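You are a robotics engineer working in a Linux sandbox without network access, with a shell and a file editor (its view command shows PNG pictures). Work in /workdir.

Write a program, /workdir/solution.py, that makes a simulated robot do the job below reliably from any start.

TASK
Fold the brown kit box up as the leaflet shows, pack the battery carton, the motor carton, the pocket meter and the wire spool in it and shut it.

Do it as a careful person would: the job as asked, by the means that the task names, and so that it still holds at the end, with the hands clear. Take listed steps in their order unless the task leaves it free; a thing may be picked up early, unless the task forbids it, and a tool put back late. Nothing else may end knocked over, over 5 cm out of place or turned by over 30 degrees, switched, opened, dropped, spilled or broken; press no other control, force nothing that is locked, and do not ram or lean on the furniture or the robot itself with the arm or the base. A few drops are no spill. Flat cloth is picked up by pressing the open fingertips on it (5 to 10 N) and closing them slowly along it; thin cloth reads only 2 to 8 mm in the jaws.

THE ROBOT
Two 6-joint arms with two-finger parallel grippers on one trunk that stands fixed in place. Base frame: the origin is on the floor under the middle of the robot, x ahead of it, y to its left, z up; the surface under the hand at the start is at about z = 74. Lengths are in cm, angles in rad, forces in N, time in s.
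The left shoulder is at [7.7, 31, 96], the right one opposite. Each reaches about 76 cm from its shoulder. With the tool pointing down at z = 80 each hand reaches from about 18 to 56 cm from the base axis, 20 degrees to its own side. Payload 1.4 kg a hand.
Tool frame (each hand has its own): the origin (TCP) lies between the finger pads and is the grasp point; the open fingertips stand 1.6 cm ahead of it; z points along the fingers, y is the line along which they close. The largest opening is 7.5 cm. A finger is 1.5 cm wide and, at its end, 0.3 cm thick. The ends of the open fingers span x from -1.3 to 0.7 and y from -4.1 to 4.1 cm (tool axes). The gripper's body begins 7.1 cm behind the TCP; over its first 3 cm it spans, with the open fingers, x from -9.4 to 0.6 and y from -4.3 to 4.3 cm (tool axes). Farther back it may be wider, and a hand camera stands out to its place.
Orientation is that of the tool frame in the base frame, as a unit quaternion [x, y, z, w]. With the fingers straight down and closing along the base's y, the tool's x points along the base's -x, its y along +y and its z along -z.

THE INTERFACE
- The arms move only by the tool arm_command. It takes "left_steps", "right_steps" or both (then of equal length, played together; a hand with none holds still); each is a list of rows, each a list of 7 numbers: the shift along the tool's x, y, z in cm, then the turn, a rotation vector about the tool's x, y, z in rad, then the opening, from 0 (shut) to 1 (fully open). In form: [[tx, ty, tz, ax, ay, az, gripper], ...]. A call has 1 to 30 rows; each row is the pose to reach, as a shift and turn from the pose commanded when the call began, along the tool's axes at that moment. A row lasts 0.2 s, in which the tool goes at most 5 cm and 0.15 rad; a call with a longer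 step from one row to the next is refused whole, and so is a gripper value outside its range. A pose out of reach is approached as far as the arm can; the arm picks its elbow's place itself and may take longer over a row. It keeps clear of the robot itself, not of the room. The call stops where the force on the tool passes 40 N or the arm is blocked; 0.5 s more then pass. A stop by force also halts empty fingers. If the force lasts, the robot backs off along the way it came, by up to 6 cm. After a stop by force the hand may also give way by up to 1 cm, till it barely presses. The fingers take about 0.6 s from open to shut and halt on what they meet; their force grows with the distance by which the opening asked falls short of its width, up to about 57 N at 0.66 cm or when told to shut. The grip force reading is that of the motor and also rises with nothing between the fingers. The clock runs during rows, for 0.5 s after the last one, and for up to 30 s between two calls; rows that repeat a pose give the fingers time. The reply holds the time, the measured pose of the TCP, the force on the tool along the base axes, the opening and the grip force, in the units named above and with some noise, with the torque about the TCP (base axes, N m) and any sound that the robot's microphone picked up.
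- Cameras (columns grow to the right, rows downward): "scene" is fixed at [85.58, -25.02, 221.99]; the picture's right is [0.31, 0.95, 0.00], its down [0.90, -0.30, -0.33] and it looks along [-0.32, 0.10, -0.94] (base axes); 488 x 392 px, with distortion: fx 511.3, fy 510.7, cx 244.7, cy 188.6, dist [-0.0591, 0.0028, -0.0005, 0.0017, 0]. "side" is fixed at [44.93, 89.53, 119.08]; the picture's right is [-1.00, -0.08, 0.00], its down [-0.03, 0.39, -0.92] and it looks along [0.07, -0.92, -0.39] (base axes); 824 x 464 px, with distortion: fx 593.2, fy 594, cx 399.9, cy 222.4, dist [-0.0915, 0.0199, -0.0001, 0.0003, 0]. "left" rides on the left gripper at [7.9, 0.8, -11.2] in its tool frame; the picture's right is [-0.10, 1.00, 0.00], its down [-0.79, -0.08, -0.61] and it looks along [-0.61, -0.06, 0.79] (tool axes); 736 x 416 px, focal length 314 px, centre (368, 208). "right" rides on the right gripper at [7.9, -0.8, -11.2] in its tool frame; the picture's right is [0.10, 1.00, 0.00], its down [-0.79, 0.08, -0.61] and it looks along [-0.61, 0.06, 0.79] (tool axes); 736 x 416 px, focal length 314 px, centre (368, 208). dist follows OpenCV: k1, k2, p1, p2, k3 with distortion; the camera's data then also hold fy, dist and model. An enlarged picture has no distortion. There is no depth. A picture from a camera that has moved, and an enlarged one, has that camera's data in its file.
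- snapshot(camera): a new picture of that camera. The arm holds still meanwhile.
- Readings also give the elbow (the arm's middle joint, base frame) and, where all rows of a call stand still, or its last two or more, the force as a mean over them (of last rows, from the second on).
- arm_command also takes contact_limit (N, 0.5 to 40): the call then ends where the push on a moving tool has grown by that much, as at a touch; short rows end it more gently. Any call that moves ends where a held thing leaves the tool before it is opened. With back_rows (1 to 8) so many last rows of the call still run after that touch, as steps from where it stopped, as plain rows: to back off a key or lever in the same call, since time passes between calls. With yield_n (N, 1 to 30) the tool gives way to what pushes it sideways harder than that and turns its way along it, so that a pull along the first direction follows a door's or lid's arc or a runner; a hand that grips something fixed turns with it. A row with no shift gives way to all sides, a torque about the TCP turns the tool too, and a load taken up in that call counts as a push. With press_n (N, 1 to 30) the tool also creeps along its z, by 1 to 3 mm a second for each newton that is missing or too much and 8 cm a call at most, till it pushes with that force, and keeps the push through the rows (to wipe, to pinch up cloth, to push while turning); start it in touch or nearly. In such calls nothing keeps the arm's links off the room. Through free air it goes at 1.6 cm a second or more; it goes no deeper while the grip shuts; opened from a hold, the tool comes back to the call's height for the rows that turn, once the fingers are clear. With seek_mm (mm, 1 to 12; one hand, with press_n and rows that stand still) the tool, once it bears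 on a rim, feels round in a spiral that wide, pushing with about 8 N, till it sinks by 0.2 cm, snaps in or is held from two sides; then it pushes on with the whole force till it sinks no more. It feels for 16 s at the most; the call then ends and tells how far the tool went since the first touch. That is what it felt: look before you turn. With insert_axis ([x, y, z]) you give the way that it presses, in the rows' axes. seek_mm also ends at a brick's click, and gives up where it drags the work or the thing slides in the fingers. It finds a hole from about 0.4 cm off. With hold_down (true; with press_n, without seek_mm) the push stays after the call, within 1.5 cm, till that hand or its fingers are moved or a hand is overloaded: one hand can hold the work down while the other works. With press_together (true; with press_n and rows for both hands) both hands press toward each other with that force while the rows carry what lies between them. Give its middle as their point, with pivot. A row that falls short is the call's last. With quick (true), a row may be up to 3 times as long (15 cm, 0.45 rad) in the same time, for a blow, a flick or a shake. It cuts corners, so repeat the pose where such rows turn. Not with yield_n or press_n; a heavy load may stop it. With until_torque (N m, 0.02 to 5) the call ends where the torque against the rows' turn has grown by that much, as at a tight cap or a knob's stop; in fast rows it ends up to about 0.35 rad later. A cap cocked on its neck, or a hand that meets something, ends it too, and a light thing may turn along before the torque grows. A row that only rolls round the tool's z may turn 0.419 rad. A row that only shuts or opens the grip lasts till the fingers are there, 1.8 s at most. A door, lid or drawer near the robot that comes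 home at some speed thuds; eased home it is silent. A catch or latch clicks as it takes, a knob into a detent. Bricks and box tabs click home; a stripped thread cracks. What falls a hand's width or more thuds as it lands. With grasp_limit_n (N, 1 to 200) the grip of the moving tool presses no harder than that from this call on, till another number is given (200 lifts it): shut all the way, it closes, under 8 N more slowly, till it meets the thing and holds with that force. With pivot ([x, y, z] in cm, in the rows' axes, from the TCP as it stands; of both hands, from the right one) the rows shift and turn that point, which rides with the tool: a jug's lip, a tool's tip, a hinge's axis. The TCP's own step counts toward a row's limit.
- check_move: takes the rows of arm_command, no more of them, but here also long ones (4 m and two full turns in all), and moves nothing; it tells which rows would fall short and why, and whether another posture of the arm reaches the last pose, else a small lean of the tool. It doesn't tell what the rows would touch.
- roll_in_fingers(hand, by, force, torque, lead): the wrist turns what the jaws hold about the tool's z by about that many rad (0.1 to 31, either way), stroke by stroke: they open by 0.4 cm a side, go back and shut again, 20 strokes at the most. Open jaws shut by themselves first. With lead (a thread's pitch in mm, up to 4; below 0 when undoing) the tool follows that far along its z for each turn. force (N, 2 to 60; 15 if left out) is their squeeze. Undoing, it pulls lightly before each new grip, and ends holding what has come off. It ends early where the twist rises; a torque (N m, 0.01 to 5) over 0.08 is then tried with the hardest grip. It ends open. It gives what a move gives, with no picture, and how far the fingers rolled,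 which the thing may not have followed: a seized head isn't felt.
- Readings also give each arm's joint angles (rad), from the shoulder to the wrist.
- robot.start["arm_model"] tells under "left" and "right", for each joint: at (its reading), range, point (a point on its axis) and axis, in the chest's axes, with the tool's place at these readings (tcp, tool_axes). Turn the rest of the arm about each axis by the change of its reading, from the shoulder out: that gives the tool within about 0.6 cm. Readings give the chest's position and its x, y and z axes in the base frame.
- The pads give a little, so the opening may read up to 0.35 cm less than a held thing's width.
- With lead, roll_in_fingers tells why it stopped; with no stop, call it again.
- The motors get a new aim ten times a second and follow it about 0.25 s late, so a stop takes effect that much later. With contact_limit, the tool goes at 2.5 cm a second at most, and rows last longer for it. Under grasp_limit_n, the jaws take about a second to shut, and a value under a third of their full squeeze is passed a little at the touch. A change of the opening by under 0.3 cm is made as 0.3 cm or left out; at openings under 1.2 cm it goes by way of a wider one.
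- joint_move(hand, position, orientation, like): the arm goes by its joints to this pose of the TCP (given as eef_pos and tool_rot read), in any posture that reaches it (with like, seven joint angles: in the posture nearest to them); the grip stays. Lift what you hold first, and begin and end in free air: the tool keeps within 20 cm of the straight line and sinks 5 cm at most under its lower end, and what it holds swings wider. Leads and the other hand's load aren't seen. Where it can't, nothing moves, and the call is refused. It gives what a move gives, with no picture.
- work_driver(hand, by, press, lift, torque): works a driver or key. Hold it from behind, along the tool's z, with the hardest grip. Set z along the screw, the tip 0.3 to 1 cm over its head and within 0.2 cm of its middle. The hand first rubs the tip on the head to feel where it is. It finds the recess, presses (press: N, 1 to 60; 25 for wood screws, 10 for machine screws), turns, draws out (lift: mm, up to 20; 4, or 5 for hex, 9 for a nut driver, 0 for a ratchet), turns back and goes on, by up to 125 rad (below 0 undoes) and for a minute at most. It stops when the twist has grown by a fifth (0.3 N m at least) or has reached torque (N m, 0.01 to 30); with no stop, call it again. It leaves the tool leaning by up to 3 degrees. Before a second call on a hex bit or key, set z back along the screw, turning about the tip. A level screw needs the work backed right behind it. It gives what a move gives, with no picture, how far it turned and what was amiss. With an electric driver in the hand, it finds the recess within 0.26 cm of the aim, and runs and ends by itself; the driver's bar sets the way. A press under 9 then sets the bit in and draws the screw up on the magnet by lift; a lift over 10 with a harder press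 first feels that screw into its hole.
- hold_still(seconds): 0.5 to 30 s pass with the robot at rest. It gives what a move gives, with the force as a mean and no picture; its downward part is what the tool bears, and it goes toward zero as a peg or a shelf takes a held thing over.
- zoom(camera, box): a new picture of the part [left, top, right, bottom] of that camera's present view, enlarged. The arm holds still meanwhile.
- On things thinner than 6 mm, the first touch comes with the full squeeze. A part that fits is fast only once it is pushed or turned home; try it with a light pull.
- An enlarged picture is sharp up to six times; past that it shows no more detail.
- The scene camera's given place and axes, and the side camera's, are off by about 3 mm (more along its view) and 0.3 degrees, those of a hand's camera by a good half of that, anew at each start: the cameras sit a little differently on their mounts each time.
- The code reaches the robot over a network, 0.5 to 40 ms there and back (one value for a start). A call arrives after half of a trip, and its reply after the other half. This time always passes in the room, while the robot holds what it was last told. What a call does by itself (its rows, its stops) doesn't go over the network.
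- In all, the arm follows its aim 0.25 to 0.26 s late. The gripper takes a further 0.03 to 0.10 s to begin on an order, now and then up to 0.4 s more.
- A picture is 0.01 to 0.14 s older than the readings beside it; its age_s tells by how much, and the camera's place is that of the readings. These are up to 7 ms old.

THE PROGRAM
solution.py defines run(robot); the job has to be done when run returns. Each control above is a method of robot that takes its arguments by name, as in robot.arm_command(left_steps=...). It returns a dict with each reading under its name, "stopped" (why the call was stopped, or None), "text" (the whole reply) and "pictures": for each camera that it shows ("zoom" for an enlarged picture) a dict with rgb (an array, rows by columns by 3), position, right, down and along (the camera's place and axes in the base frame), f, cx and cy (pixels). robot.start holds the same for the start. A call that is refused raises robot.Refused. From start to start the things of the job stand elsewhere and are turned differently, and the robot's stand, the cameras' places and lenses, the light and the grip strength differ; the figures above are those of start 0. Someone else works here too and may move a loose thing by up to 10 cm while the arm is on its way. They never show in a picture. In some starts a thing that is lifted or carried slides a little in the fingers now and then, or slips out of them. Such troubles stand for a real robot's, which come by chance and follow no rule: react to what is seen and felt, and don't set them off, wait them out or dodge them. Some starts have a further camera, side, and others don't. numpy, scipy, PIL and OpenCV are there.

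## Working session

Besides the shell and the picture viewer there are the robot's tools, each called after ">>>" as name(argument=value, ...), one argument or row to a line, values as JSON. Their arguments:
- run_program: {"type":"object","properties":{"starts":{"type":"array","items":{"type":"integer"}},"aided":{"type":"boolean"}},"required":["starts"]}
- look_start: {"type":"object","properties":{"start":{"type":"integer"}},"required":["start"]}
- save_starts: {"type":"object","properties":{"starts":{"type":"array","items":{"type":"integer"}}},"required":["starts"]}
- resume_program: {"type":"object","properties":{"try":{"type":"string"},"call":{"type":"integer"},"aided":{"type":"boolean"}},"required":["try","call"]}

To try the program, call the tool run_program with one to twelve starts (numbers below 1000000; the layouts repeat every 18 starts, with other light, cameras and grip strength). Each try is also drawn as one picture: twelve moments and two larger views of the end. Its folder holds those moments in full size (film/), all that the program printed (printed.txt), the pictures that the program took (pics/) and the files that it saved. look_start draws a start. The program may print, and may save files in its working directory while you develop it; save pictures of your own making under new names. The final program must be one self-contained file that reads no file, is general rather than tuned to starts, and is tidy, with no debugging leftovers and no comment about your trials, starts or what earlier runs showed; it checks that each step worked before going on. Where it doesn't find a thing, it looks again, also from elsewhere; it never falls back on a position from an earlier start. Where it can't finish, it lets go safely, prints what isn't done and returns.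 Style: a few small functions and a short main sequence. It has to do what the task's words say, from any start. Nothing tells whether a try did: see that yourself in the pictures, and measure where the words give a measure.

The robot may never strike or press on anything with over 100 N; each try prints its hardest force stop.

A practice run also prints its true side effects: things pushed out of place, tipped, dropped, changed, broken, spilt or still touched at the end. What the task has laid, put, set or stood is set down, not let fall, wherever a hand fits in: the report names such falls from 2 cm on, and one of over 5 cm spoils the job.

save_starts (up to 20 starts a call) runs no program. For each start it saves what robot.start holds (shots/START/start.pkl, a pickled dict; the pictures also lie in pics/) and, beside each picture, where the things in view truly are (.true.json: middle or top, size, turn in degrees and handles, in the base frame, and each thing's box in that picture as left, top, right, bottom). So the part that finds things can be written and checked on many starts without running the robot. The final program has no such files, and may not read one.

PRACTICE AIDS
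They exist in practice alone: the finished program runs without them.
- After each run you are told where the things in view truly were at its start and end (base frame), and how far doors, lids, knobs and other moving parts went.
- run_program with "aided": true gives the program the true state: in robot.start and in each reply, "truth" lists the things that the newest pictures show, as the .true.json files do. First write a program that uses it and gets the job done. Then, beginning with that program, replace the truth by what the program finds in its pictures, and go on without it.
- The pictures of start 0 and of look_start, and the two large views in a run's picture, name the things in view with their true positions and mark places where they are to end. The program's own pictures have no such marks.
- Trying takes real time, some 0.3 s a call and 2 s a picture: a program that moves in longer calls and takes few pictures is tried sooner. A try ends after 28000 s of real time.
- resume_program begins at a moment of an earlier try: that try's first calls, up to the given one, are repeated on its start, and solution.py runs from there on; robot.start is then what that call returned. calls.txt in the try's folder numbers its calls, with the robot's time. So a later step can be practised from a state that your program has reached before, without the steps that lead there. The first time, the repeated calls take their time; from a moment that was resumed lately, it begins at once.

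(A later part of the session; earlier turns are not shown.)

```bash
cd /workdir; ls; cat mk; cat L; wc -l dev/*.py; cat dev/base2.py
```

```text
L
dev
mk
pics
runs
shots
solution.py
start0
tmp
#!/bin/bash
# mk NAME START [TRY CALL]
cd /workdir; R=None; [ -n "$3" ] && R="('$(ls -d /workdir/runs/$3*)/rec.pkl',$4)"
(cat dev/base2.py dev/cals.py dev/rec.py; echo "RESUME=$R"; cat dev/pre.py dev/$1.py) > solution.py; python3 dev/dry.py ${2:-17} 2>&1 | grep -v "^ " | tail -8
#!/bin/bash
# show log of the newest try and make a sheet of its pictures
d=$(ls -d /workdir/runs/* | sort | tail -1); [ -n "$1" ] && d=$(ls -d /workdir/runs/$1*|tail -1); echo $d; cat $d/log.txt 2>/dev/null; tail -5 $d/printed.txt
python3 - <<PY
import sys;sys.path.insert(0,'/workdir/dev')
from viz import *
f=[x for x in sorted(glob.glob('$d/pics/*.png')) if '/000_' not in x]
if f: sheet(f[-${2:-9}:],'/workdir/tmp/a.png',3,.62,.7)
PY
   49 dev/base0.py
  100 dev/base1.py
  123 dev/base2.py
    3 dev/cals.py
   25 dev/clear.py
   21 dev/comp.py
   56 dev/dry.py
   18 dev/e1.py
   20 dev/e10.py
   34 dev/e11.py
   23 dev/e12.py
   36 dev/e2.py
   22 dev/e3.py
   20 dev/e4.py
   20 dev/e5.py
   16 dev/e6.py
   22 dev/e7.py
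    8 dev/e8.py
   23 dev/e9.py
   44 dev/f1.py
   53 dev/f2.py
   22 dev/feas.py
   56 dev/fitcal.py
   40 dev/fitcal2.py
   18 dev/g1.py
   26 dev/g2.py
   19 dev/g3.py
   11 dev/g4.py
    4 dev/g5.py
   16 dev/g6.py
   17 dev/g7.py
   12 dev/g8.py
   18 dev/h1.py
   19 dev/h2.py
   34 dev/h3.py
    3 dev/h4.py
    3 dev/i1.py
   16 dev/i2.py
    4 dev/i3.py
   15 dev/i4.py
    2 dev/j1.py
   31 dev/kin.py
    3 dev/outline.py
  157 dev/pre.py
   20 dev/rec.py
   24 dev/viz.py
 1326 total
import json, pickle
import numpy as np, cv2
from scipy.spatial.transform import Rotation as Rot
np.set_printoptions(precision=2, suppress=True, linewidth=200)
D=np.pi/180
DOWN=np.diag([-1.,1,-1])
J=[0,1,3,4,5,6]
def rodr(v): return cv2.Rodrigues(np.asarray(v,float))[0]
def rvec(R): return Rot.from_matrix(R).as_rotvec()
def rx(d): return rodr([d*D,0,0])
def ry(d): return rodr([0,d*D,0])
def rz(d): return rodr([0,0,d*D])
def project(c,P):
    d=np.atleast_2d(P)-c['position']; x=d@c['right']/(d@c['along']); y=d@c['down']/(d@c['along'])
    if 'dist' in c:
        k1,k2,p1,p2,k3=c['dist']; r2=x*x+y*y; s=1+k1*r2+k2*r2**2+k3*r2**3
        x,y=x*s+2*p1*x*y+p2*(r2+2*x*x),y*s+p1*(r2+2*y*y)+2*p2*x*y
    return np.c_[c['cx']+c['f']*x,c['cy']+c.get('fy',c['f'])*y]
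class Arm:
    def __init__(s,model,h,cal):
        m=model[h]; s.h=h; C=np.array([0,0,96.])
        s.at=np.array(m['at'])[J]; s.lim=np.array(m['range'])[J]
        s.pt=np.array(m['point'])[J]+C; s.ax=np.array(m['axis'])[J]; s.ax/=np.linalg.norm(s.ax,axis=1)[:,None]
        s.p0=np.array(m['tcp'])+C; s.R0=Rot.from_matrix(np.array(m['tool_axes']).T).as_matrix()
        s.cal=np.array(cal); s.q=s.at.copy(); s.g=1.
    def fk(s,q):
        R=np.eye(3);t=np.zeros(3);A=[];P=[]
        for a,p,d in zip(s.ax,s.pt,q-s.at):
            A.append(R@a);P.append(R@p+t)
            Q=rodr(a*d); t=t+R@(p-Q@p); R=R@Q
        return R@s.p0+t,R@s.R0,np.array(A),np.array(P)
    def grav(s,q):
        p,R,A,P=s.fk(q)
        cs=np.array([(P[1]+P[2])/2,(P[2]+P[3])/2,(P[3]+P[4])/2,p+R@[-4.4,0,-10]]);t=np.zeros(6)
        for c,m,f in zip(cs,[1.47,.98,.5,1.],[2,3,4,6]):
            d=(c-P[:f])/100; t[:f]+=9.81*m*(A[:f,1]*d[:,0]-A[:f,0]*d[:,1])
        return t
    def true(s,q):
        off,_,sag,base=s.cal
        p,R,A,P=s.fk(q+D*(off+sag*s.grav(q)*[1,.1,.1,1,1,1]));B=rodr(base[:3]*D)
        return s.pt[0]+B@(p-s.pt[0])+base[3:]*.5,B@R,A,P
    def ik(s,p,R,q,it=30):
        for _ in range(it):
            a,B,A,P=s.true(q); e=np.r_[p-a,20*rvec(R@B.T)]
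            if np.abs(e).max()<4e-3: break
            Jm=np.vstack([np.cross(A,a-P).T,20*A.T]); d=np.linalg.solve(Jm.T@Jm+.5*np.eye(6),Jm.T@e)
            q=np.clip(q+d*min(1,.4/np.abs(d).max()),s.lim[:,0]+.02,s.lim[:,1]-.02)
        return q,np.linalg.norm(e)
K=np.array([80,80,80,10,10,10.])
TIP=np.array([.1,0,1.8])
class G:
    """goal: tool point `off` at p (box frame), rotation R (box frame), opening g, force F on the world"""
    def __init__(s,p,R,g=0,F=(0,0,0),off=TIP,M=(0,0,0)): s.p=np.array(p,float);s.R=R;s.g=g;s.F=np.array(F,float);s.off=np.array(off,float);s.M=np.array(M,float)
    def but(s,**k): o=G(s.p,s.R,s.g,s.F,s.off,s.M);o.__dict__.update({a:np.array(v,float) for a,v in k.items()});return o
    def by(s,*d,**k): return s.but(p=s.p+d,**k)
class Bot:
    chunk=30
    def __init__(s,robot,cal,model=None):
        s.r=robot; s.last=robot.start; s.cams=robot.start['pictures']; s.log=open('log.txt','w'); s.T={}
        s.A={h:Arm(model or robot.start['arm_model'],h,c) for h,c in zip(('right','left'),cal)}
        for A in s.A.values(): A.qc=A.q.copy();A.F=np.zeros(3);A.M=np.zeros(3);A.off=TIP
    def say(s,*a):
        if s.r.live(): print('#%d'%(len(s.r.rec)-1),*a,file=s.log,flush=True)
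    def goal(s,h): return s.A[h].true(s.A[h].q)[:2]
    def pose(s,h): return s.A[h].true(np.array(s.last[h+'_joint angles'])[J])[:2]
    def cur(s,h,off=None):
        A=s.A[h];off=A.off if off is None else off;p,R=s.goal(h); return G((p+R@off-s.O)@s.RB,s.RB.T@R,A.g,A.F@s.RB,off,(A.M+np.cross(R@(A.off-off),A.F))@s.RB)
    def line(s,h,goals,v,w):
        a=s.cur(h,goals[0].off);out=[]
        for b in goals:
            d=a.R@(b.off-a.off);a=G(a.p+d,a.R,a.g,a.F,b.off,a.M-np.cross(d,a.F));rv=rvec(a.R.T@b.R)
            n=int(np.ceil(max(1,np.linalg.norm(b.p-a.p)/(v*.2),np.linalg.norm(rv)/(w*.2),np.linalg.norm(b.F-a.F)/4)))
            out+=[G(a.p+(b.p-a.p)*t,a.R@rodr(rv*t),a.g+(b.g-a.g)*t,a.F+(b.F-a.F)*t,b.off,a.M+(b.M-a.M)*t) for t in np.arange(1,n+1)/n];a=b
        return out
    def move(s,v=15,w=0.6,hold=0,opts={},**goals):
        P={h:s.line(h,g if isinstance(g,list) else [g],v,w) for h,g in goals.items()};n=max(map(len,P.values()))
        P={h:[p[min(len(p)-1,int(np.ceil((k+1)*len(p)/n))-1)] for k in range(n+hold)] for h,p in P.items()}
        return s.play(P,opts)
    def play(s,paths,opts={}):
        seq={h:[np.r_[s.A[h].qc,s.A[h].g]] for h in paths}
        for gs in zip(*paths.values()):
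            new={};n=1
            for h,g in zip(paths,gs):
                A=s.A[h];R=s.RB@g.R;t=s.O+s.RB@g.p
                A.q,e=A.ik(t-R@g.off,R,A.q);A.g=float(g.g);A.F=s.RB@g.F;A.M=s.RB@g.M;A.off=g.off
                if e>.3: raise RuntimeError(f'IK short {h} {e:.2f} {A.q} at {g.p}')
                _,_,ax,pt=A.true(A.q);new[h]=np.r_[A.q+(np.cross(ax,t-pt)@A.F+ax@A.M)/100/K,A.g]
                (p0,R0),(p,R)=A.fk(seq[h][-1][:6])[:2],A.fk(new[h][:6])[:2]
                n=max(n,int(np.ceil(max(np.linalg.norm(p-p0)/4.6,np.linalg.norm(rvec(R0.T@R))/.142))))
            for h in paths: seq[h]+=list(np.linspace(seq[h][-1],new[h],n+1)[1:])
        far=max(np.linalg.norm(s.A[h].fk(s.A[h].q)[0]-s.A[h].fk(seq[h][-1][:6])[0]) for h in seq);N=s.chunk
        if far>9.3: s.say('FAR %.1f'%far)
        for a in range(1,len(seq[h]),N):
            kw={}
            for h,Q in seq.items():
                A=s.A[h];p0,R0=A.fk(A.qc)[:2];rows=[]
                for q in Q[a:a+N]:
                    A.qc=q[:6];p,R=A.fk(A.qc)[:2]; rows.append([*map(float,R0.T@(p-p0)),*map(float,rvec(R0.T@R)),float(np.clip(q[6],0,1))])
                kw[h+'_steps']=rows
            s.last=s.r.arm_command(**kw,**opts)
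            ex=[l for l in s.last['text'].split('\n') if not l.startswith(('left_','right_','time_s','chest','left joints','right joints','stops so far')) and l]
            if ex or s.last['stopped']: s.say('!!',ex,s.last['stopped'])
            if s.last['stopped'] or 'out of reach' in s.last['text']:
                for h in paths: s.A[h].q=s.A[h].qc=np.array(s.last[h+'_joint angles'])[J]
                if not opts: raise RuntimeError('short')
                break
        return s.last
    def truth(s): return {t['name'].replace('brown kit box ','').replace('brown kit ',''):t for t in s.last.get('truth',[])}
    def ang(s,n): return s.truth().get(n,{'now':-9})['now']
    def rep(s,tag,*hs):
        T=s.truth();o=tag+' '+' '.join('%s=%.0f'%(''.join(w[0] for w in n.split()).upper()+('g' if 'wing' in n else ''),t['now']) for n,t in sorted(T.items()) if 'now' in t and abs(t['now'])>.6)
        if 'box' in T: d=np.round((T['box']['centre']-s.O)@s.RB-[0,0,.1],1);o+=' B%.1f,%.1f,%.1f y%.0f t%s'%(*d,T['box']['yaw']%360-180,T['box']['tilt']) if abs(d).max()>.15 or T['box']['tilt'] else ''
        for h in hs:
            p,R=s.pose(h);c=s.cur(h);t=(p+R@c.off-s.O)@s.RB; o+=' |%s %.1f,%.1f,%.2f e%.1f,%.1f,%.1f F%.0f,%.0f,%.0f'%(h[0],*t,*(t-c.p),*np.array(s.last[h+'_contact_force'])@s.RB)
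        s.say(o)
    def zoom(s,cam,P,half):
        c=s.cams[cam]; u,v=project(c,P)[0]; H,W=c['rgb'].shape[:2]
        a=half*c['f']/((np.array(P)-c['position'])@c['along']); e=a*H/W
        u=np.clip(u,a,W-a);v=np.clip(v,e,H-e)
        return s.r.zoom(camera=cam,box=[int(u-a),int(v-e),int(u+a),int(v+e)])['pictures']['zoom']
    def setbox(s):
        if s.r.G is not None and hasattr(s,'O'): return
        b=s.truth()['box'];s.O=np.array([*b['centre'][:2],74.]);s.RB=rz(b['yaw']+180)
```

```bash
cd /workdir; cat dev/pre.py
```

```text
VL=rx(-33)@rz(-90)@DOWN; VR=rx(33)@rz(90)@DOWN
WORK=(39,-7,0)
def park(b):
    at=lambda p:G((np.array(p)-b.O)@b.RB,b.RB.T@DOWN,0)
    up={h:b.cur(h,TIP).but(F=(0,0,0),M=(0,0,0)) for h in b.A}
    b.move(**{h:[u,u.but(p=(*u.p[:2],max(u.p[2],9))),at((32,28 if h=='left' else -48,90))] for h,u in up.items()},v=20,w=.7)
def look(b,tag):
    park(b);b.r.snapshot(camera='scene');b.move(left=b.cur('left'));b.rep(tag);b.setbox()
def drag(b,x,y,yaw):
    P=G((0,-5,.3),DOWN,1);b.move(right=[P.by(0,0,3)]);b.move(right=P.but(F=(0,0,-10)),v=4,hold=1);b.rep('d','right')
    O,RB=np.array([x,y,74.]),rz(yaw);E=P.but(p=(O+RB@P.p-b.O)@b.RB,R=b.RB.T@RB@DOWN,F=(0,0,-10))
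    for t,v in((.25,2),(.5,6),(.75,2),(1,6)):
        b.move(right=E.but(p=P.p+(E.p-P.p)*t),v=v,hold=1);b.rep('d','right')
    b.O,b.RB=O,RB;b.move(right=[P,P.by(0,0,3)],v=6);b.rep('d','right')
def press(b,h,P,F=15):
    c=b.cur(h,TIP).but(F=(0,0,0),M=(0,0,0));b.move(**{h:[c,c.but(p=(*c.p[:2],max(7,c.p[2]))),P.but(p=(*P.p[:2],7)),P.by(0,0,1)]})
    P=P.but(F=(0,0,-F));b.move(**{h:[P.but(F=(0,0,-2)),P]},v=4);return P

Z=np.array([0,0,1.])
def start(robot):
    b=Bot(robot,CAL17); b.setbox()
    drag(b,*WORK);look(b,'dragged')
    if b.r.G is not None: b.O=np.array([40.3,-3.6,74]);b.RB=rz(1)
    H=press(b,'left',G((6,-1,.3),rx(-43)@rz(-15)@DOWN),12)
    return b,H
def tip(b,h):
    p,R=b.pose(h);return (p+R@b.A[h].off-b.O)@b.RB
X=np.array([1.,0,0]);Y=np.array([0,1.,0])
def hop(b,h,P,z=8,**k):
    c=b.cur(h,P.off).but(F=(0,0,0),M=(0,0,0));b.move(**{h:[c,c.but(p=(*c.p[:2],max(z,c.p[2]))),P.but(p=(*P.p[:2],max(z,P.p[2]))),P]},**k)
def lift(b,h,H,hinge,n,L,end,N=5,yaw=0):
    """friction lift; n=+1 pushes toward +y"""
    o='left' if h=='right' else 'right';hinge=np.array(hinge,float);out=lambda t:np.array([0,-n*np.cos(t*D),np.sin(t*D)])
    P=G(hinge+L*out(0)+.2*Z,rz(yaw)@rx(58*n)@DOWN)
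    aim=(H.p-P.p)*[1,1,0];aim=aim/(aim[1]*n)-n*Y
    hop(b,h,P.by(0,-n,1));b.move(**{h:[P.by(0,-.7*n,0,F=-Z),P.but(F=2*n*Y-Z)]},v=3,hold=1)
    b.move(**{h:P.but(F=N*(n*Y+aim)-Z),o:H.but(F=H.F-.6*N*(n*Y+aim))},hold=1);b.rep('push',h)
    b.move(**{h:[P.but(p=hinge+L*out(t)+.2*Z,F=N*(aim-out(t))+min(1,t/8)*out(t+90)) for t in range(3,end+1,3)]},v=4,hold=10);b.rep('lift',h)
    b.move(**{h:P.but(p=hinge+(L+1.5)*out(end)),o:H});b.rep('rel')
def err(b,h):
    A=b.A[h];q=np.array(b.last[h+'_joint angles'])[J];(p,R),(p0,R0)=A.fk(A.qc)[:2],A.fk(q)[:2]
    return 'err %.1f rot %.2f dq %s'%(np.linalg.norm(p-p0),np.linalg.norm(rvec(R.T@R0)),A.qc-q)

def grip(b,h): return 'gap%.2f f%.1f'%(b.last[h+'_finger_gap'],b.last[h+'_finger_force'])
def rote(b,h): return 'r%.1f,%.1f,%.1f'%tuple(rvec(b.pose(h)[1]@b.goal(h)[1].T)@b.RB/D)
def Mh(t): return 90*D*min(t,.41*t+8.6)
def go(b,h,tag,g,lim=None,hold=0,**k):
    b.move(**{h:g},hold=hold,opts=dict(grasp_limit_n=lim) if lim else {},**k)
    if tag: b.rep(tag+' '+grip(b,h)+' '+rote(b,h)+' '+err(b,h)[:8],h)
    return b.last[h+'_finger_gap']
def wait(b,t): b.last=b.r.hold_still(seconds=t)
class Crease:
    def __init__(s,b,h,at,out,L,R0,lean,k=0): s.__dict__.update(locals());s.at=np.array([*at,.28]);s.out=np.array(out,float);s.ax=np.cross(out,Z);s.tip=R0[:,0]*np.sign(R0[:,0]@np.cross(R0[:,1],Z))*0
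    def jaw(s,f,gap,P,M=0,shut=None,a=0,tilt=None):
        if tilt is None: tilt=5+s.k*max(0,f-10)
        R=rodr(s.ax*f*D)@s.R0@ry(-tilt)
        return G(s.at-a*s.out,R,(gap if shut is None else shut)/7.5,-P*Z+P*np.clip(f/200,0,.15)*s.lean,(.4 if tilt>0 else -.2,-np.sign(s.R0[:,1]@s.out)*gap/2,1.8),M*s.ax)
    def lift(s,top=35,z=7):
        b,h,jaw,L=s.b,s.h,s.jaw,s.L;W=L+2.5
        hop(b,h,jaw(8,W,0,a=1.3).by(0,0,1.5),z=z);b.move(**{h:jaw(-2,W,0,a=1.3).by(0,0,.8)})
        b.move(**{h:[jaw(-2,W,2,-W,a=1.3),jaw(-2,W,16,-8*W,a=1.3)]},v=4)
        go(b,h,'close',[jaw(-2.5,W-d,16,-8*(W-d),a=1.3-d/2) for d in np.arange(.4,2.5,.4)],30,1)
        go(b,h,'',[jaw(-3,L,26,-35),jaw(-3,L,26,-25,L-1)],18,3)
        go(b,h,'f20',[jaw(9,L,26,18,L-1),jaw(20,L,24,28,L-1)],w=.25)
        gap=go(b,h,'top',jaw(top,L,20,40,L-1),w=.4);wait(b,3)
        go(b,h,'open',[jaw(top,gap,10),jaw(top,L+.9,8),jaw(0,L+.9,8)])
    def fold(s,top,tilt,k):
        b,h,jaw,L=s.b,s.h,s.jaw,s.L
        for n in range(3):
            gap=go(b,h,'shut',[jaw(0,L+.9,22),jaw(0,L-.5,22,0,0)],20,8 if n else 3)
            if gap<L-1.6: break
            t=47+np.arccos(min(gap/L,1))/D;gap=go(b,h,'f47',[jaw(25,gap,18,25,0,tilt=5+15*k),jaw(47,gap,14,Mh(t)-15,0,tilt=5+37*k)],w=.4);wait(b,3)
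            go(b,h,'open',[jaw(47,gap,10,tilt=5+37*k),jaw(47,L+.9,8,tilt=5+37*k),jaw(0,L+.9,8)])
        go(b,h,'tilt',[jaw(0,gap,10,0,gap+1),jaw(0,gap+1,10,tilt=tilt)])
        go(b,h,'grip',[jaw(0,gap+1,18,tilt=tilt),jaw(0,.3,18,45,0,tilt=tilt)],200,3)
        for f in(25,45,top): go(b,h,'F%d'%f,jaw(f,.3,13,Mh(90+f)*.9,0,tilt=tilt),w=.4)
        wait(b,4);b.rep('held',h)
        go(b,h,'',[jaw(25,.3,10,25,0,tilt=tilt),jaw(0,.3,8,0,0,tilt=tilt),jaw(0,2,3,tilt=tilt)]);go(b,h,'up',jaw(5,3,0,tilt=max(tilt,15)).by(0,0,5.5))
def sides(b):
    hop(b,'left',G((-3,33,12),VL))
    c=Crease(b,'right',(8.85,-4),X,4.5,rz(90)@DOWN,X);c.lift(z=3);c.fold(62,10,.1)
    b.setbox()
    c=Crease(b,'right',(-8.85,6),-X,4.5,rz(90)@DOWN,X,.85);c.lift();c.fold(54,42,.85)
def drag2(b,x,y,yaw):
    P=G((0,-5,.3),DOWN,1);hop(b,'right',P.by(0,0,1),z=4);b.move(right=P.but(F=(0,0,-10)),v=4)
    O,RB=np.array([x,y,74.]),rz(yaw);E=P.but(p=(O+RB@P.p-b.O)@b.RB,R=b.RB.T@RB@DOWN,F=(0,0,-10))
    d=(E.p-P.p)/np.linalg.norm(E.p-P.p)*3.5;b.move(right=[P.but(F=E.F+d),E.but(F=E.F+d)],v=5,hold=1);b.rep('d','right')
    c=b.cur('right').but(p=tip(b,'right')*[1,1,0]+.3*Z,F=(0,0,-2));b.move(right=[c,c.by(0,0,3,F=(0,0,0))],v=6)
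def start2(robot):
    b=Bot(robot,CAL17); b.setbox()
    drag2(b,37,-6,0);look(b,'dragged')
    if b.r.G is not None: b.O=np.array([37,-6,74.]);b.RB=rz(0)
    return b
def other(h): return 'left' if h=='right' else 'right'
def hold(b,h,y,N=14,x=0):
    P=G((x,y,.3),VR if h=='right' else VL,1,off=(.4,0,1.8));hop(b,h,P.by(0,0,1),z=8)
    P=P.but(F=(0,0,-N));b.move(**{h:[P.but(F=(0,0,-2)),P]},v=4);return P
def ear(b,h,sx,sy,top=135,r=4.2):
    o=other(h);H=G((sx*8.7,-sy*4.5,.3),ry(sx*3)@(VR if sy>0 else VL),.6,off=(.4,0,1.8))
    R=VL if sy>0 else VR;c=np.array([sx*8.9,sy*8.8,2.4])
    def at(t,gap=.7,k=1):
        d=np.array([-sx*np.sin(t*D),sy*np.cos(t*D),0]);n=np.array([sx*np.cos(t*D),sy*np.sin(t*D),0])
        return G(c+r*d+gap*n,R,0,-n*k*2)
    hop(b,o,H.by(sx*.6,0,.6),z=6.5);go(b,o,'hold',[H.but(g=0),H.but(g=0,F=(0,0,-10))],200,2,v=3)
    hop(b,h,at(0,2.2,0),z=6.5)
    for t in range(45,top+1,45): b.move(**{h:[at(u) for u in range(t-45,t+1,9)]},v=6);b.rep('ear%d'%t,h)
    wait(b,3);b.rep('w',h)
    b.move(**{h:[at(t,1,0) for t in (top-20,top-40,top-60)]+[at(top-65,1.2,0).by(0,0,4.5)]},v=8)
    b.move(**{o:[H,H.by(sx*.5,0,6)]});b.rep('rel')
def ears(b):
    for h,sy in(('right',-1),('left',1)):
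        b.setbox();hop(b,h,G((0,sy*18,10),VL if sy>0 else VR))
        for sx in(1,-1): b.setbox();ear(b,h,sx,sy)
def dyz(t): return np.array([0,np.cos(t*D),np.sin(t*D)])
def chain(t,f,a): return np.array([0,9.15,.14])+4.82*dyz(t)+.69*dyz(t+f)+a*dyz(t+2*f)
def upto96(robot):
    b=start2(robot);sides(b);look(b,'sides');ears(b);look(b,'ears');return b
def roll(t,f,beta,mode):
    psi=t+2*f;C=chain(t,f,3.1);n=dyz(psi+90);cr=lambda a,c:np.cross(a,c)[0];O=chain(0,0,0)-5.51*Y
    M1,M2=.9*Mh(t),.9*Mh(f)*min(1,t/40);F=n*M2/3.9;rest=M1-cr(C-O,F);L=C-.35*n;gap=0 if mode==0 else 6;M=0*X
    e=dyz(beta-90)
    if mode==2:
        w=dyz(t-90);gap=(.15-(L-O)@w)/(e@w);T=L+gap*e
        if beta>=t: T=O+4.8*dyz(t)+.15*w;gap=(T-L)@e
        FT=-w*rest/((T-O)@dyz(t));M=np.cross(T-L,FT);F=F+FT
    else: F=F+dyz(psi)*np.clip(rest/cr(C-O,dyz(psi)),-.3*M2/3.75,.4*M2/3.75)
    return G(L,rx(beta-90)@DOWN,gap/7.5,F,(.1,-gap/2,1.8),M)
def front1(b,h='left'):
    c=Crease(b,h,(0,13.9),Y,5.3,DOWN,-Y*0,.6);c.lift(top=38);b.move(left=b.cur(h).by(0,0,6,F=(0,0,0)));b.rep('up')
    b.zoom('side',b.O+b.RB@[0,10,3],14)
def fold2(s,top=35,k=0):
    b,h,jaw,L=s.b,s.h,s.jaw,s.L;tilt=5+k*(top-10)
    for n in range(3):
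        gap=go(b,h,'shut',[jaw(0,L+.9,22),jaw(0,L-.5,22,0,0)],20,8 if n else 3)
        if gap<L-1.6: break
        gap=go(b,h,'f47',[jaw(25,gap,18,20,0),jaw(45,gap,14,25,0)],w=.4);wait(b,3)
        go(b,h,'open',[jaw(45,gap,10),jaw(45,L+.9,8),jaw(0,L+.9,8)])
    go(b,h,'',[jaw(0,gap,10,0,gap+1),jaw(0,gap+1,10,tilt=tilt)])
    go(b,h,'grip',[jaw(0,gap+1,16,tilt=tilt),jaw(0,.3,16,30,0,tilt=tilt)],200,3)
    go(b,h,'twist',jaw(top,.3,12,50,0,tilt=tilt),w=.4);wait(b,3)
    go(b,h,'back',[jaw(0,.3,8,15,0,tilt=tilt),jaw(0,1.5,3,tilt=tilt),jaw(0,1.5,0,tilt=tilt).by(0,0,.5)])
    go(b,h,'up',jaw(5,3,0,tilt=max(tilt,15)).by(0,0,5.5))
def flatten(b,sx,top=162):
    h='right';u=lambda t:np.array([sx*np.cos(t*D),0,np.sin(t*D)]);O=np.array([sx*8.65,-4,.14]);R=rx(20)@rz(90)@DOWN
    def at(t,k=1,out=0):
        r=3.9-(t-90)/140;F=k*min(22+.26*t,.85*max(t-72,0))/r*(u(t+90)-.35*u(t)*np.clip((t-90)/20,0,1))
        return G(O+r*u(t)+(.45+out)*u(t-90),R,0,F,(.3,0,1.8))
    hop(b,h,at(90,0,2.3),z=6.5);H=hold(b,'left',6,16,-sx*2)
    for ts in((90,100),(110,120),(130,140),(150,top)):
        gs=[at(t) for t in ts];b.move(right=gs,left=H,v=4);b.rep('s%d'%ts[-1],h)
    wait(b,4);b.rep('w',h)
    b.move(right=[at(140,.6),at(120,.3),at(100,0),at(90,0,1),at(90,0,1).by(0,0,3)],v=5);b.rep('rel')
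    b.move(left=[H.but(F=0*X),H.by(0,3,8,F=0*X)])
def sides2(b):
    hop(b,'left',G((-3,33,12),VL))
    for sx in(1,-1):
        k=0.1 if sx>0 else .85;c=Crease(b,'right',(sx*8.85,-4 if sx>0 else 6),sx*X,4.5,rz(90)@DOWN,X,k);c.lift(z=3 if sx>0 else 7);fold2(c,k=k);b.setbox();flatten(b,sx);hop(b,'left',G((-3,33,12),VL));b.setbox()
```

```bash
cd /workdir; cat dev/rec.py dev/dry.py dev/feas.py dev/viz.py dev/cals.py dev/i4.py dev/j1.py dev/i1.py; ls runs | tail -20
```

```text
class Rec:
    """dev only: records replies; replays the first N of an earlier try when resuming"""
    def __init__(s,robot,resume):
        s.r=robot;s.Refused=robot.Refused;s.rec=[robot.start];s.old=[];s.G=robot.G if type(robot).__name__=='Fake' else None
        if resume and s.G is None: s.old=pickle.load(open(resume[0],'rb'))[:resume[1]+1];s.rec=s.old[:1]
        s.start=s.rec[0]
    def __getattr__(s,n):
        def f(**k):
            r=s.old[len(s.rec)] if len(s.rec)<len(s.old) else getattr(s.r,n)(**k)
            s.rec.append(r);return r
        return f
    def live(s): return len(s.rec)>=len(s.old)
def run(robot):
    R=Rec(robot,RESUME)
    try: main(R)
    except RuntimeError as e:
        if R.G is not None: raise
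        print('ERR',e)
    finally:
        if R.G is None: pickle.dump(R.rec,open('rec.pkl','wb'))
"""Kinematic dry run of solution.py: python3 dev/dry.py START"""
import sys,pickle,json,os,numpy as np,runpy
def spheres(A,q,g):
    p,R,ax,P=A.fk(q);S=[];h=g*3.75
    for s in(-1,1):
        for x,y,z,r in((.1,.1,1.3,.4),(-.3,.3,0,.9),(-1,.5,-2,1.3),(-.5,1,-4.5,1.3),(-3,1,-4.3,1.3),(-6,1,-5.8,1.2),(-8.3,1,-6.3,1.2),(-.5,1,-6.3,1.2)): S.append((*(p+R@[x,s*(h+y),z]),r))
        for x in(-.9,-4.4,-8): S.append((*(p+R@[x,s*2.8,-8]),1.7))
    for z in(-10,-13,-16,-19): S.append((*(p+R@[-4.4,0,z]),3))
    for x,r in((1,.9),(3,.9),(5,.9),(8.6,1.9)): S.append((*(p+R@[x,(.8 if A.h=='left' else -.8)*x/8,-12]),r))
    W=p+R@[-4.4,0,-16.6];u=(P[4]-W)/np.linalg.norm(P[4]-W)
    for t in(4,7): S.append((*(W+u*t),3))
    S.append((*((P[3]+P[4])/2),3.2))
    for t in np.linspace(0,1,7): S.append((*(P[3]+(P[2]-P[3])*t),4))
    for t in np.linspace(0,.7,5): S.append((*(P[2]+(P[1]-P[2])*t),4))
    return np.array(S)
NM=['finger']*8+['body']*3+['finger']*8+['body']*3+['motor']*4+['bracket']*3+['cam']+['wrist']*3+['fore']*7+['upper']*5
WORST=[99,'']
def gaps(SL,SR):
    d=(np.linalg.norm(SL[:,None,:3]-SR[None,:,:3],axis=2)-SL[:,None,3]-SR[None,:,3]);i,j=np.unravel_index(d.argmin(),d.shape);d=d.min()
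    if d<WORST[0]: WORST[:]=d,f'L {NM[i]} {SL[i].round(0)} R {NM[j]} {SR[j].round(0)}'
    f=lambda S:(np.linalg.norm(np.maximum(np.abs(S[:-5,:3]-[6,0,85.5])-[11.5,42,3.8],0),axis=1)-S[:-5,3]).min()
    t=lambda S:(np.delete(S,[0,1,11,12],0)@[0,0,1,-1]).min()-74
    return d,f(SL),f(SR),t(SL),t(SR)
class Fake:
    class Refused(Exception): pass
    def __init__(s,st,ns):
        s.start=pickle.load(open(f'/workdir/shots/{st}/start.pkl','rb'));d={}
        for c in s.start['pictures']:
            for t in json.load(open(f'/workdir/shots/{st}/pics/000_{c}.true.json'))['things']: d[t['name']]=t
        s.start['truth']=list(d.values());s.n=0;s.G=[]
        s.A={h:ns['Arm'](s.start['arm_model'],h,np.zeros((4,6))) for h in('left','right')};s.ns=ns
    def reply(s):
        r=dict(s.start);r['text']=''
        for h,A in s.A.items(): r[h+'_joint angles']=np.insert(A.q,2,0).tolist();r[h+'_finger_gap']=A.g*7.5
        return r
    def arm_command(s,**kw):
        s.n+=1;hs=[h for h in s.A if h+'_steps' in kw];st={h:s.A[h].fk(s.A[h].q)[:2] for h in hs};G=[]
        for i in range(len(kw[hs[0]+'_steps'])):
            for h in hs:
                A=s.A[h];r=np.array(kw[h+'_steps'][i]);p,R=st[h];p0,R0=A.fk(A.q)[:2];p,R=p+R@r[:3],R@s.ns['rodr'](r[3:6])
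                if np.linalg.norm(p-p0)>5 or np.linalg.norm(s.ns['rvec'](R@R0.T))>.15: print('call',s.n,'row too long',i)
                A.q,e=A.ik(p,R,A.q);A.g=r[6]
            G.append(gaps(*[spheres(A,A.q,A.g) for A in s.A.values()]))
        G=np.min(G,0)
        s.G.append([s.n,*G])
        return s.reply()
    def zoom(s,**k): s.n+=1;return dict(s.start,pictures={'zoom':s.start['pictures']['scene']})
    def snapshot(s,**k): s.n+=1;return s.start
    def hold_still(s,**k): s.n+=1;return s.reply()
if __name__=='__main__':
    ns=runpy.run_path('/workdir/solution.py');os.chdir('/workdir/tmp');F=Fake(int(sys.argv[1]),ns)
    try: ns['run'](F)
    finally:
        G=np.array(F.G);print(WORST[1])
        for i,n in enumerate('arm-arm plateL plateR tableL tableR'.split(),1): k=G[:,i].argmin();print(n,'min %.1f at call %d;'%(G[k,i],G[k,0]),'calls under:',G[G[:,i]<(1.5 if i<4 else .3),0].astype(int)[:12])
    os.system('grep "IK short" log.txt | head -5')
exec(open('/workdir/dev/comp.py').read().split("if __name__")[0])
import sys;sys.path.insert(0,'/workdir/dev')
from dry import spheres
def marg(h,p,R,off=TIP,F=(0,0,0),M=(0,0,0),g=0):
    a=A[h];p=np.array(p,float)
    for q0 in ([0,1,1.2,1,1.5,0],[0,1,1.2,1,1.5,1.5],[0,1,1.2,1,1.5,-1.5]):
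        q,e=a.ik(p-R@off,R,np.array(q0,float),60)
        if e<.1: break
    if e>.1: return None
    _,_,ax,pt=a.true(q);qc=q+(np.cross(ax,p-pt)@F+ax@M)/100/K
    m=np.min([np.minimum(x-a.lim[:,0],a.lim[:,1]-x)/D for x in(q,qc)],0)
    S=spheres(a,q,g);S2=spheres(a,qc,g)
    pl=min((np.linalg.norm(np.maximum(np.abs(s[:-5,:3]-[6,0,85.5])-[11.5,42,3.8],0),axis=1)-s[:-5,3]).min() for s in(S,S2))
    low=(np.delete(S,[0,1,2,11,12,13],0)@[0,0,1,-1]).min()-74
    return m.min(),m.argmin()+1,pl,low,np.linalg.norm(a.fk(qc)[0]-a.fk(q)[0])
def fmt(r): return '      -        ' if r is None else '%3.0f/J%d p%2.0f l%2.0f o%1.0f'%(r[0],r[1],min(r[2],99),r[3],r[4])
if __name__=='__main__':
  print(A['right'].lim/D)
  for s,x in((1,46),(-1,29)):
    for y in(-15,-5,5):
      for a in(0,15,30,42):
        print(s,y,a,' | '.join(fmt(marg('right',(x,y,74.3),ry(-s*f)@rx(a)@rz(90)@DOWN,F=(0,0,-25 if f<40 else -12))) for f in(-3,20,35,50,63)))
import json,cv2,numpy as np,glob,sys
sys.path.insert(0,'/workdir/dev')
from base0 import project,rz
def load(f):
    c={k:(np.array(v) if isinstance(v,list) else v) for k,v in json.load(open(f[:-4]+'.json')).items()}
    c['rgb']=cv2.imread(f)[:,:,::-1].copy(); return c
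def ortho(c,O,R,xr,yr,s,z=0):
    xs=np.arange(xr[0],xr[1],1/s);ys=np.arange(yr[1],yr[0],-1/s)
    X,Y=np.meshgrid(xs,ys);P=O+np.c_[X.ravel(),Y.ravel(),np.full(X.size,z)]@R.T
    uv=project(c,P).astype(np.float32).reshape(*X.shape,2)
    im=cv2.remap(c['rgb'],uv[...,0],uv[...,1],cv2.INTER_CUBIC)
    H,W=c['rgb'].shape[:2]
    return im,(uv[...,0]>1)&(uv[...,0]<W-2)&(uv[...,1]>1)&(uv[...,1]<H-2)
def sheet(files,out,cols=3,scale=1.0,gain=None):
    ims=[cv2.imread(f) for f in files]
    h=max(i.shape[0] for i in ims);w=max(i.shape[1] for i in ims)
    o=[]
    for f,i in zip(files,ims):
        if gain: i=(255*(i/255.)**gain).astype(np.uint8)
        c=np.zeros((h,w,3),np.uint8);c[:i.shape[0],:i.shape[1]]=i
        c=cv2.resize(c,None,fx=scale,fy=scale,interpolation=cv2.INTER_AREA if scale<1 else cv2.INTER_CUBIC)
        cv2.putText(c,f.split('/')[-1][:-4],(3,14),0,.5,(0,255,255),1);o.append(c)
    while len(o)%cols:o.append(o[0]*0)
    cv2.imwrite(out,np.vstack([np.hstack(o[k:k+cols]) for k in range(0,len(o),cols)]))
CAL14= [[[-0.19, 0.422, 0.752, 0.074, -0.127, 0.772], [0.081, -0.444, -0.046, -0.586, 0.832, -0.624], [-0.0, 0.438, -0.153, 0.665, 0.606, -0.006], [-0.054, -1.422, -0.175, 0.783, 0.124, 0.051]], [[0.307, -0.325, 0.421, -0.09, 0.821, -0.974], [-0.766, -0.468, 0.074, 0.181, 0.496, 0.631], [0.0, 0.489, 0.248, 0.485, 0.33, 0.009], [0.087, -0.942, -0.192, 0.675, 0.032, -0.473]]]
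CAL17= [[[0.472, -0.526, 0.866, -2.848, 1.508, 1.716], [-1.061, -0.766, 0.318, 0.85, 0.053, -0.423], [-0.0, 0.771, -0.323, 0.545, 0.673, 0.011], [-0.055, -1.067, 0.443, -0.919, -0.406, 0.184]], [[-0.404, 0.84, -0.12, 3.181, -2.541, 6.245], [0.229, -1.734, -1.132, -0.359, -0.47, -0.119], [0.0, 0.031, 1.0, 0.426, 0.602, 0.019], [0.312, -0.809, 0.409, 2.332, 1.415, -0.083]]]
CAL2= [[[-0.177, -0.439, 0.497, -2.462, -1.001, -0.147], [-0.378, 0.503, -0.19, -0.356, 0.635, 0.314], [0.0, 0.679, -0.401, 0.821, 0.51, 0.001], [-0.033, -0.878, -0.145, -1.663, 0.058, 0.105]], [[0.271, 0.156, -0.084, 1.655, 1.562, -1.222], [0.445, -0.402, 0.249, -0.466, -0.111, 1.119], [-0.0, 0.221, 1.044, 0.573, 0.626, 0.002], [0.119, -0.909, -0.278, 1.855, -0.41, -0.797]]]
def main(robot):
    b=upto96(robot);h='left';front1(b);b.move(left=b.cur(h));b.setbox()
    H=hold(b,'right',-4,16);P=G((0,17.8,.45),rx(-58)@DOWN)
    hop(b,h,P.by(0,3,.6),z=5);b.move(left=[P.by(0,2,0,F=-Z),P.but(F=-2*Y-Z)],v=4);b.rep('under',h)
    gs=[roll(*a) for a in((15,10,32,0),(30,12,32,0),(45,15,35,0),(58,19,42,0),(68,24,50,0))]
    b.move(left=gs,right=H.but(F=H.F+4*Y),v=4);b.rep('up',h);wait(b,3)
    back=lambda *a:roll(*a).but(F=0*X)
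    b.move(left=[back(55,17,45,0),back(40,14,40,0),back(28,12,40,0)],right=H,v=6);b.rep('rel',h)
    b.move(left=back(28,12,42,1),hold=2);b.rep('open',h)
    for a in((45,15,42,1),(58,19,45,1),(70,27,52,1),(75,33,56,1),(78,40,60,1),(82,48,65,2),(85,57,78,2),(87,64,88,2),(88,72,91,2),(90,82,91,2)):
        g=roll(*a)
        b.move(left=g,right=H.but(F=H.F-.6*g.F[1]*Y),v=4);b.rep(str(a[:2])+grip(b,h),h)
        if a[1] in(27,48,72): b.zoom('side',b.O+b.RB@[0,10,3],14)
    go(b,h,'shut',g.but(p=(0,8.3,1.2),g=0,F=-3*Z,M=55*X,R=DOWN,off=(.1,-.45,1.8)),200,4)
    go(b,h,'open',G((0,8.8,1.2),DOWN,.6));b.move(left=G((0,8.8,8),DOWN,.6));b.rep('up');b.zoom('side',b.O+b.RB@[0,10,3],14)
def main(robot):
    b=start2(robot);sides2(b);look(b,'sides');b.zoom('side',b.O,18)
def main(robot):
    b=start2(robot);sides(b)
    look(b,'sides');ears(b);look(b,'ears');b.zoom('scene',b.O,22);b.zoom('side',b.O,18)
035_start17
036_start17
037_start17
038_start17
039_start17
040_start17
041_start17
042_start17
043_start17
044_start17
045_start17
046_start17
047_start17
048_start17
049_start17
050_start17
051_start17
052_start17
053_start17
054_start17
```

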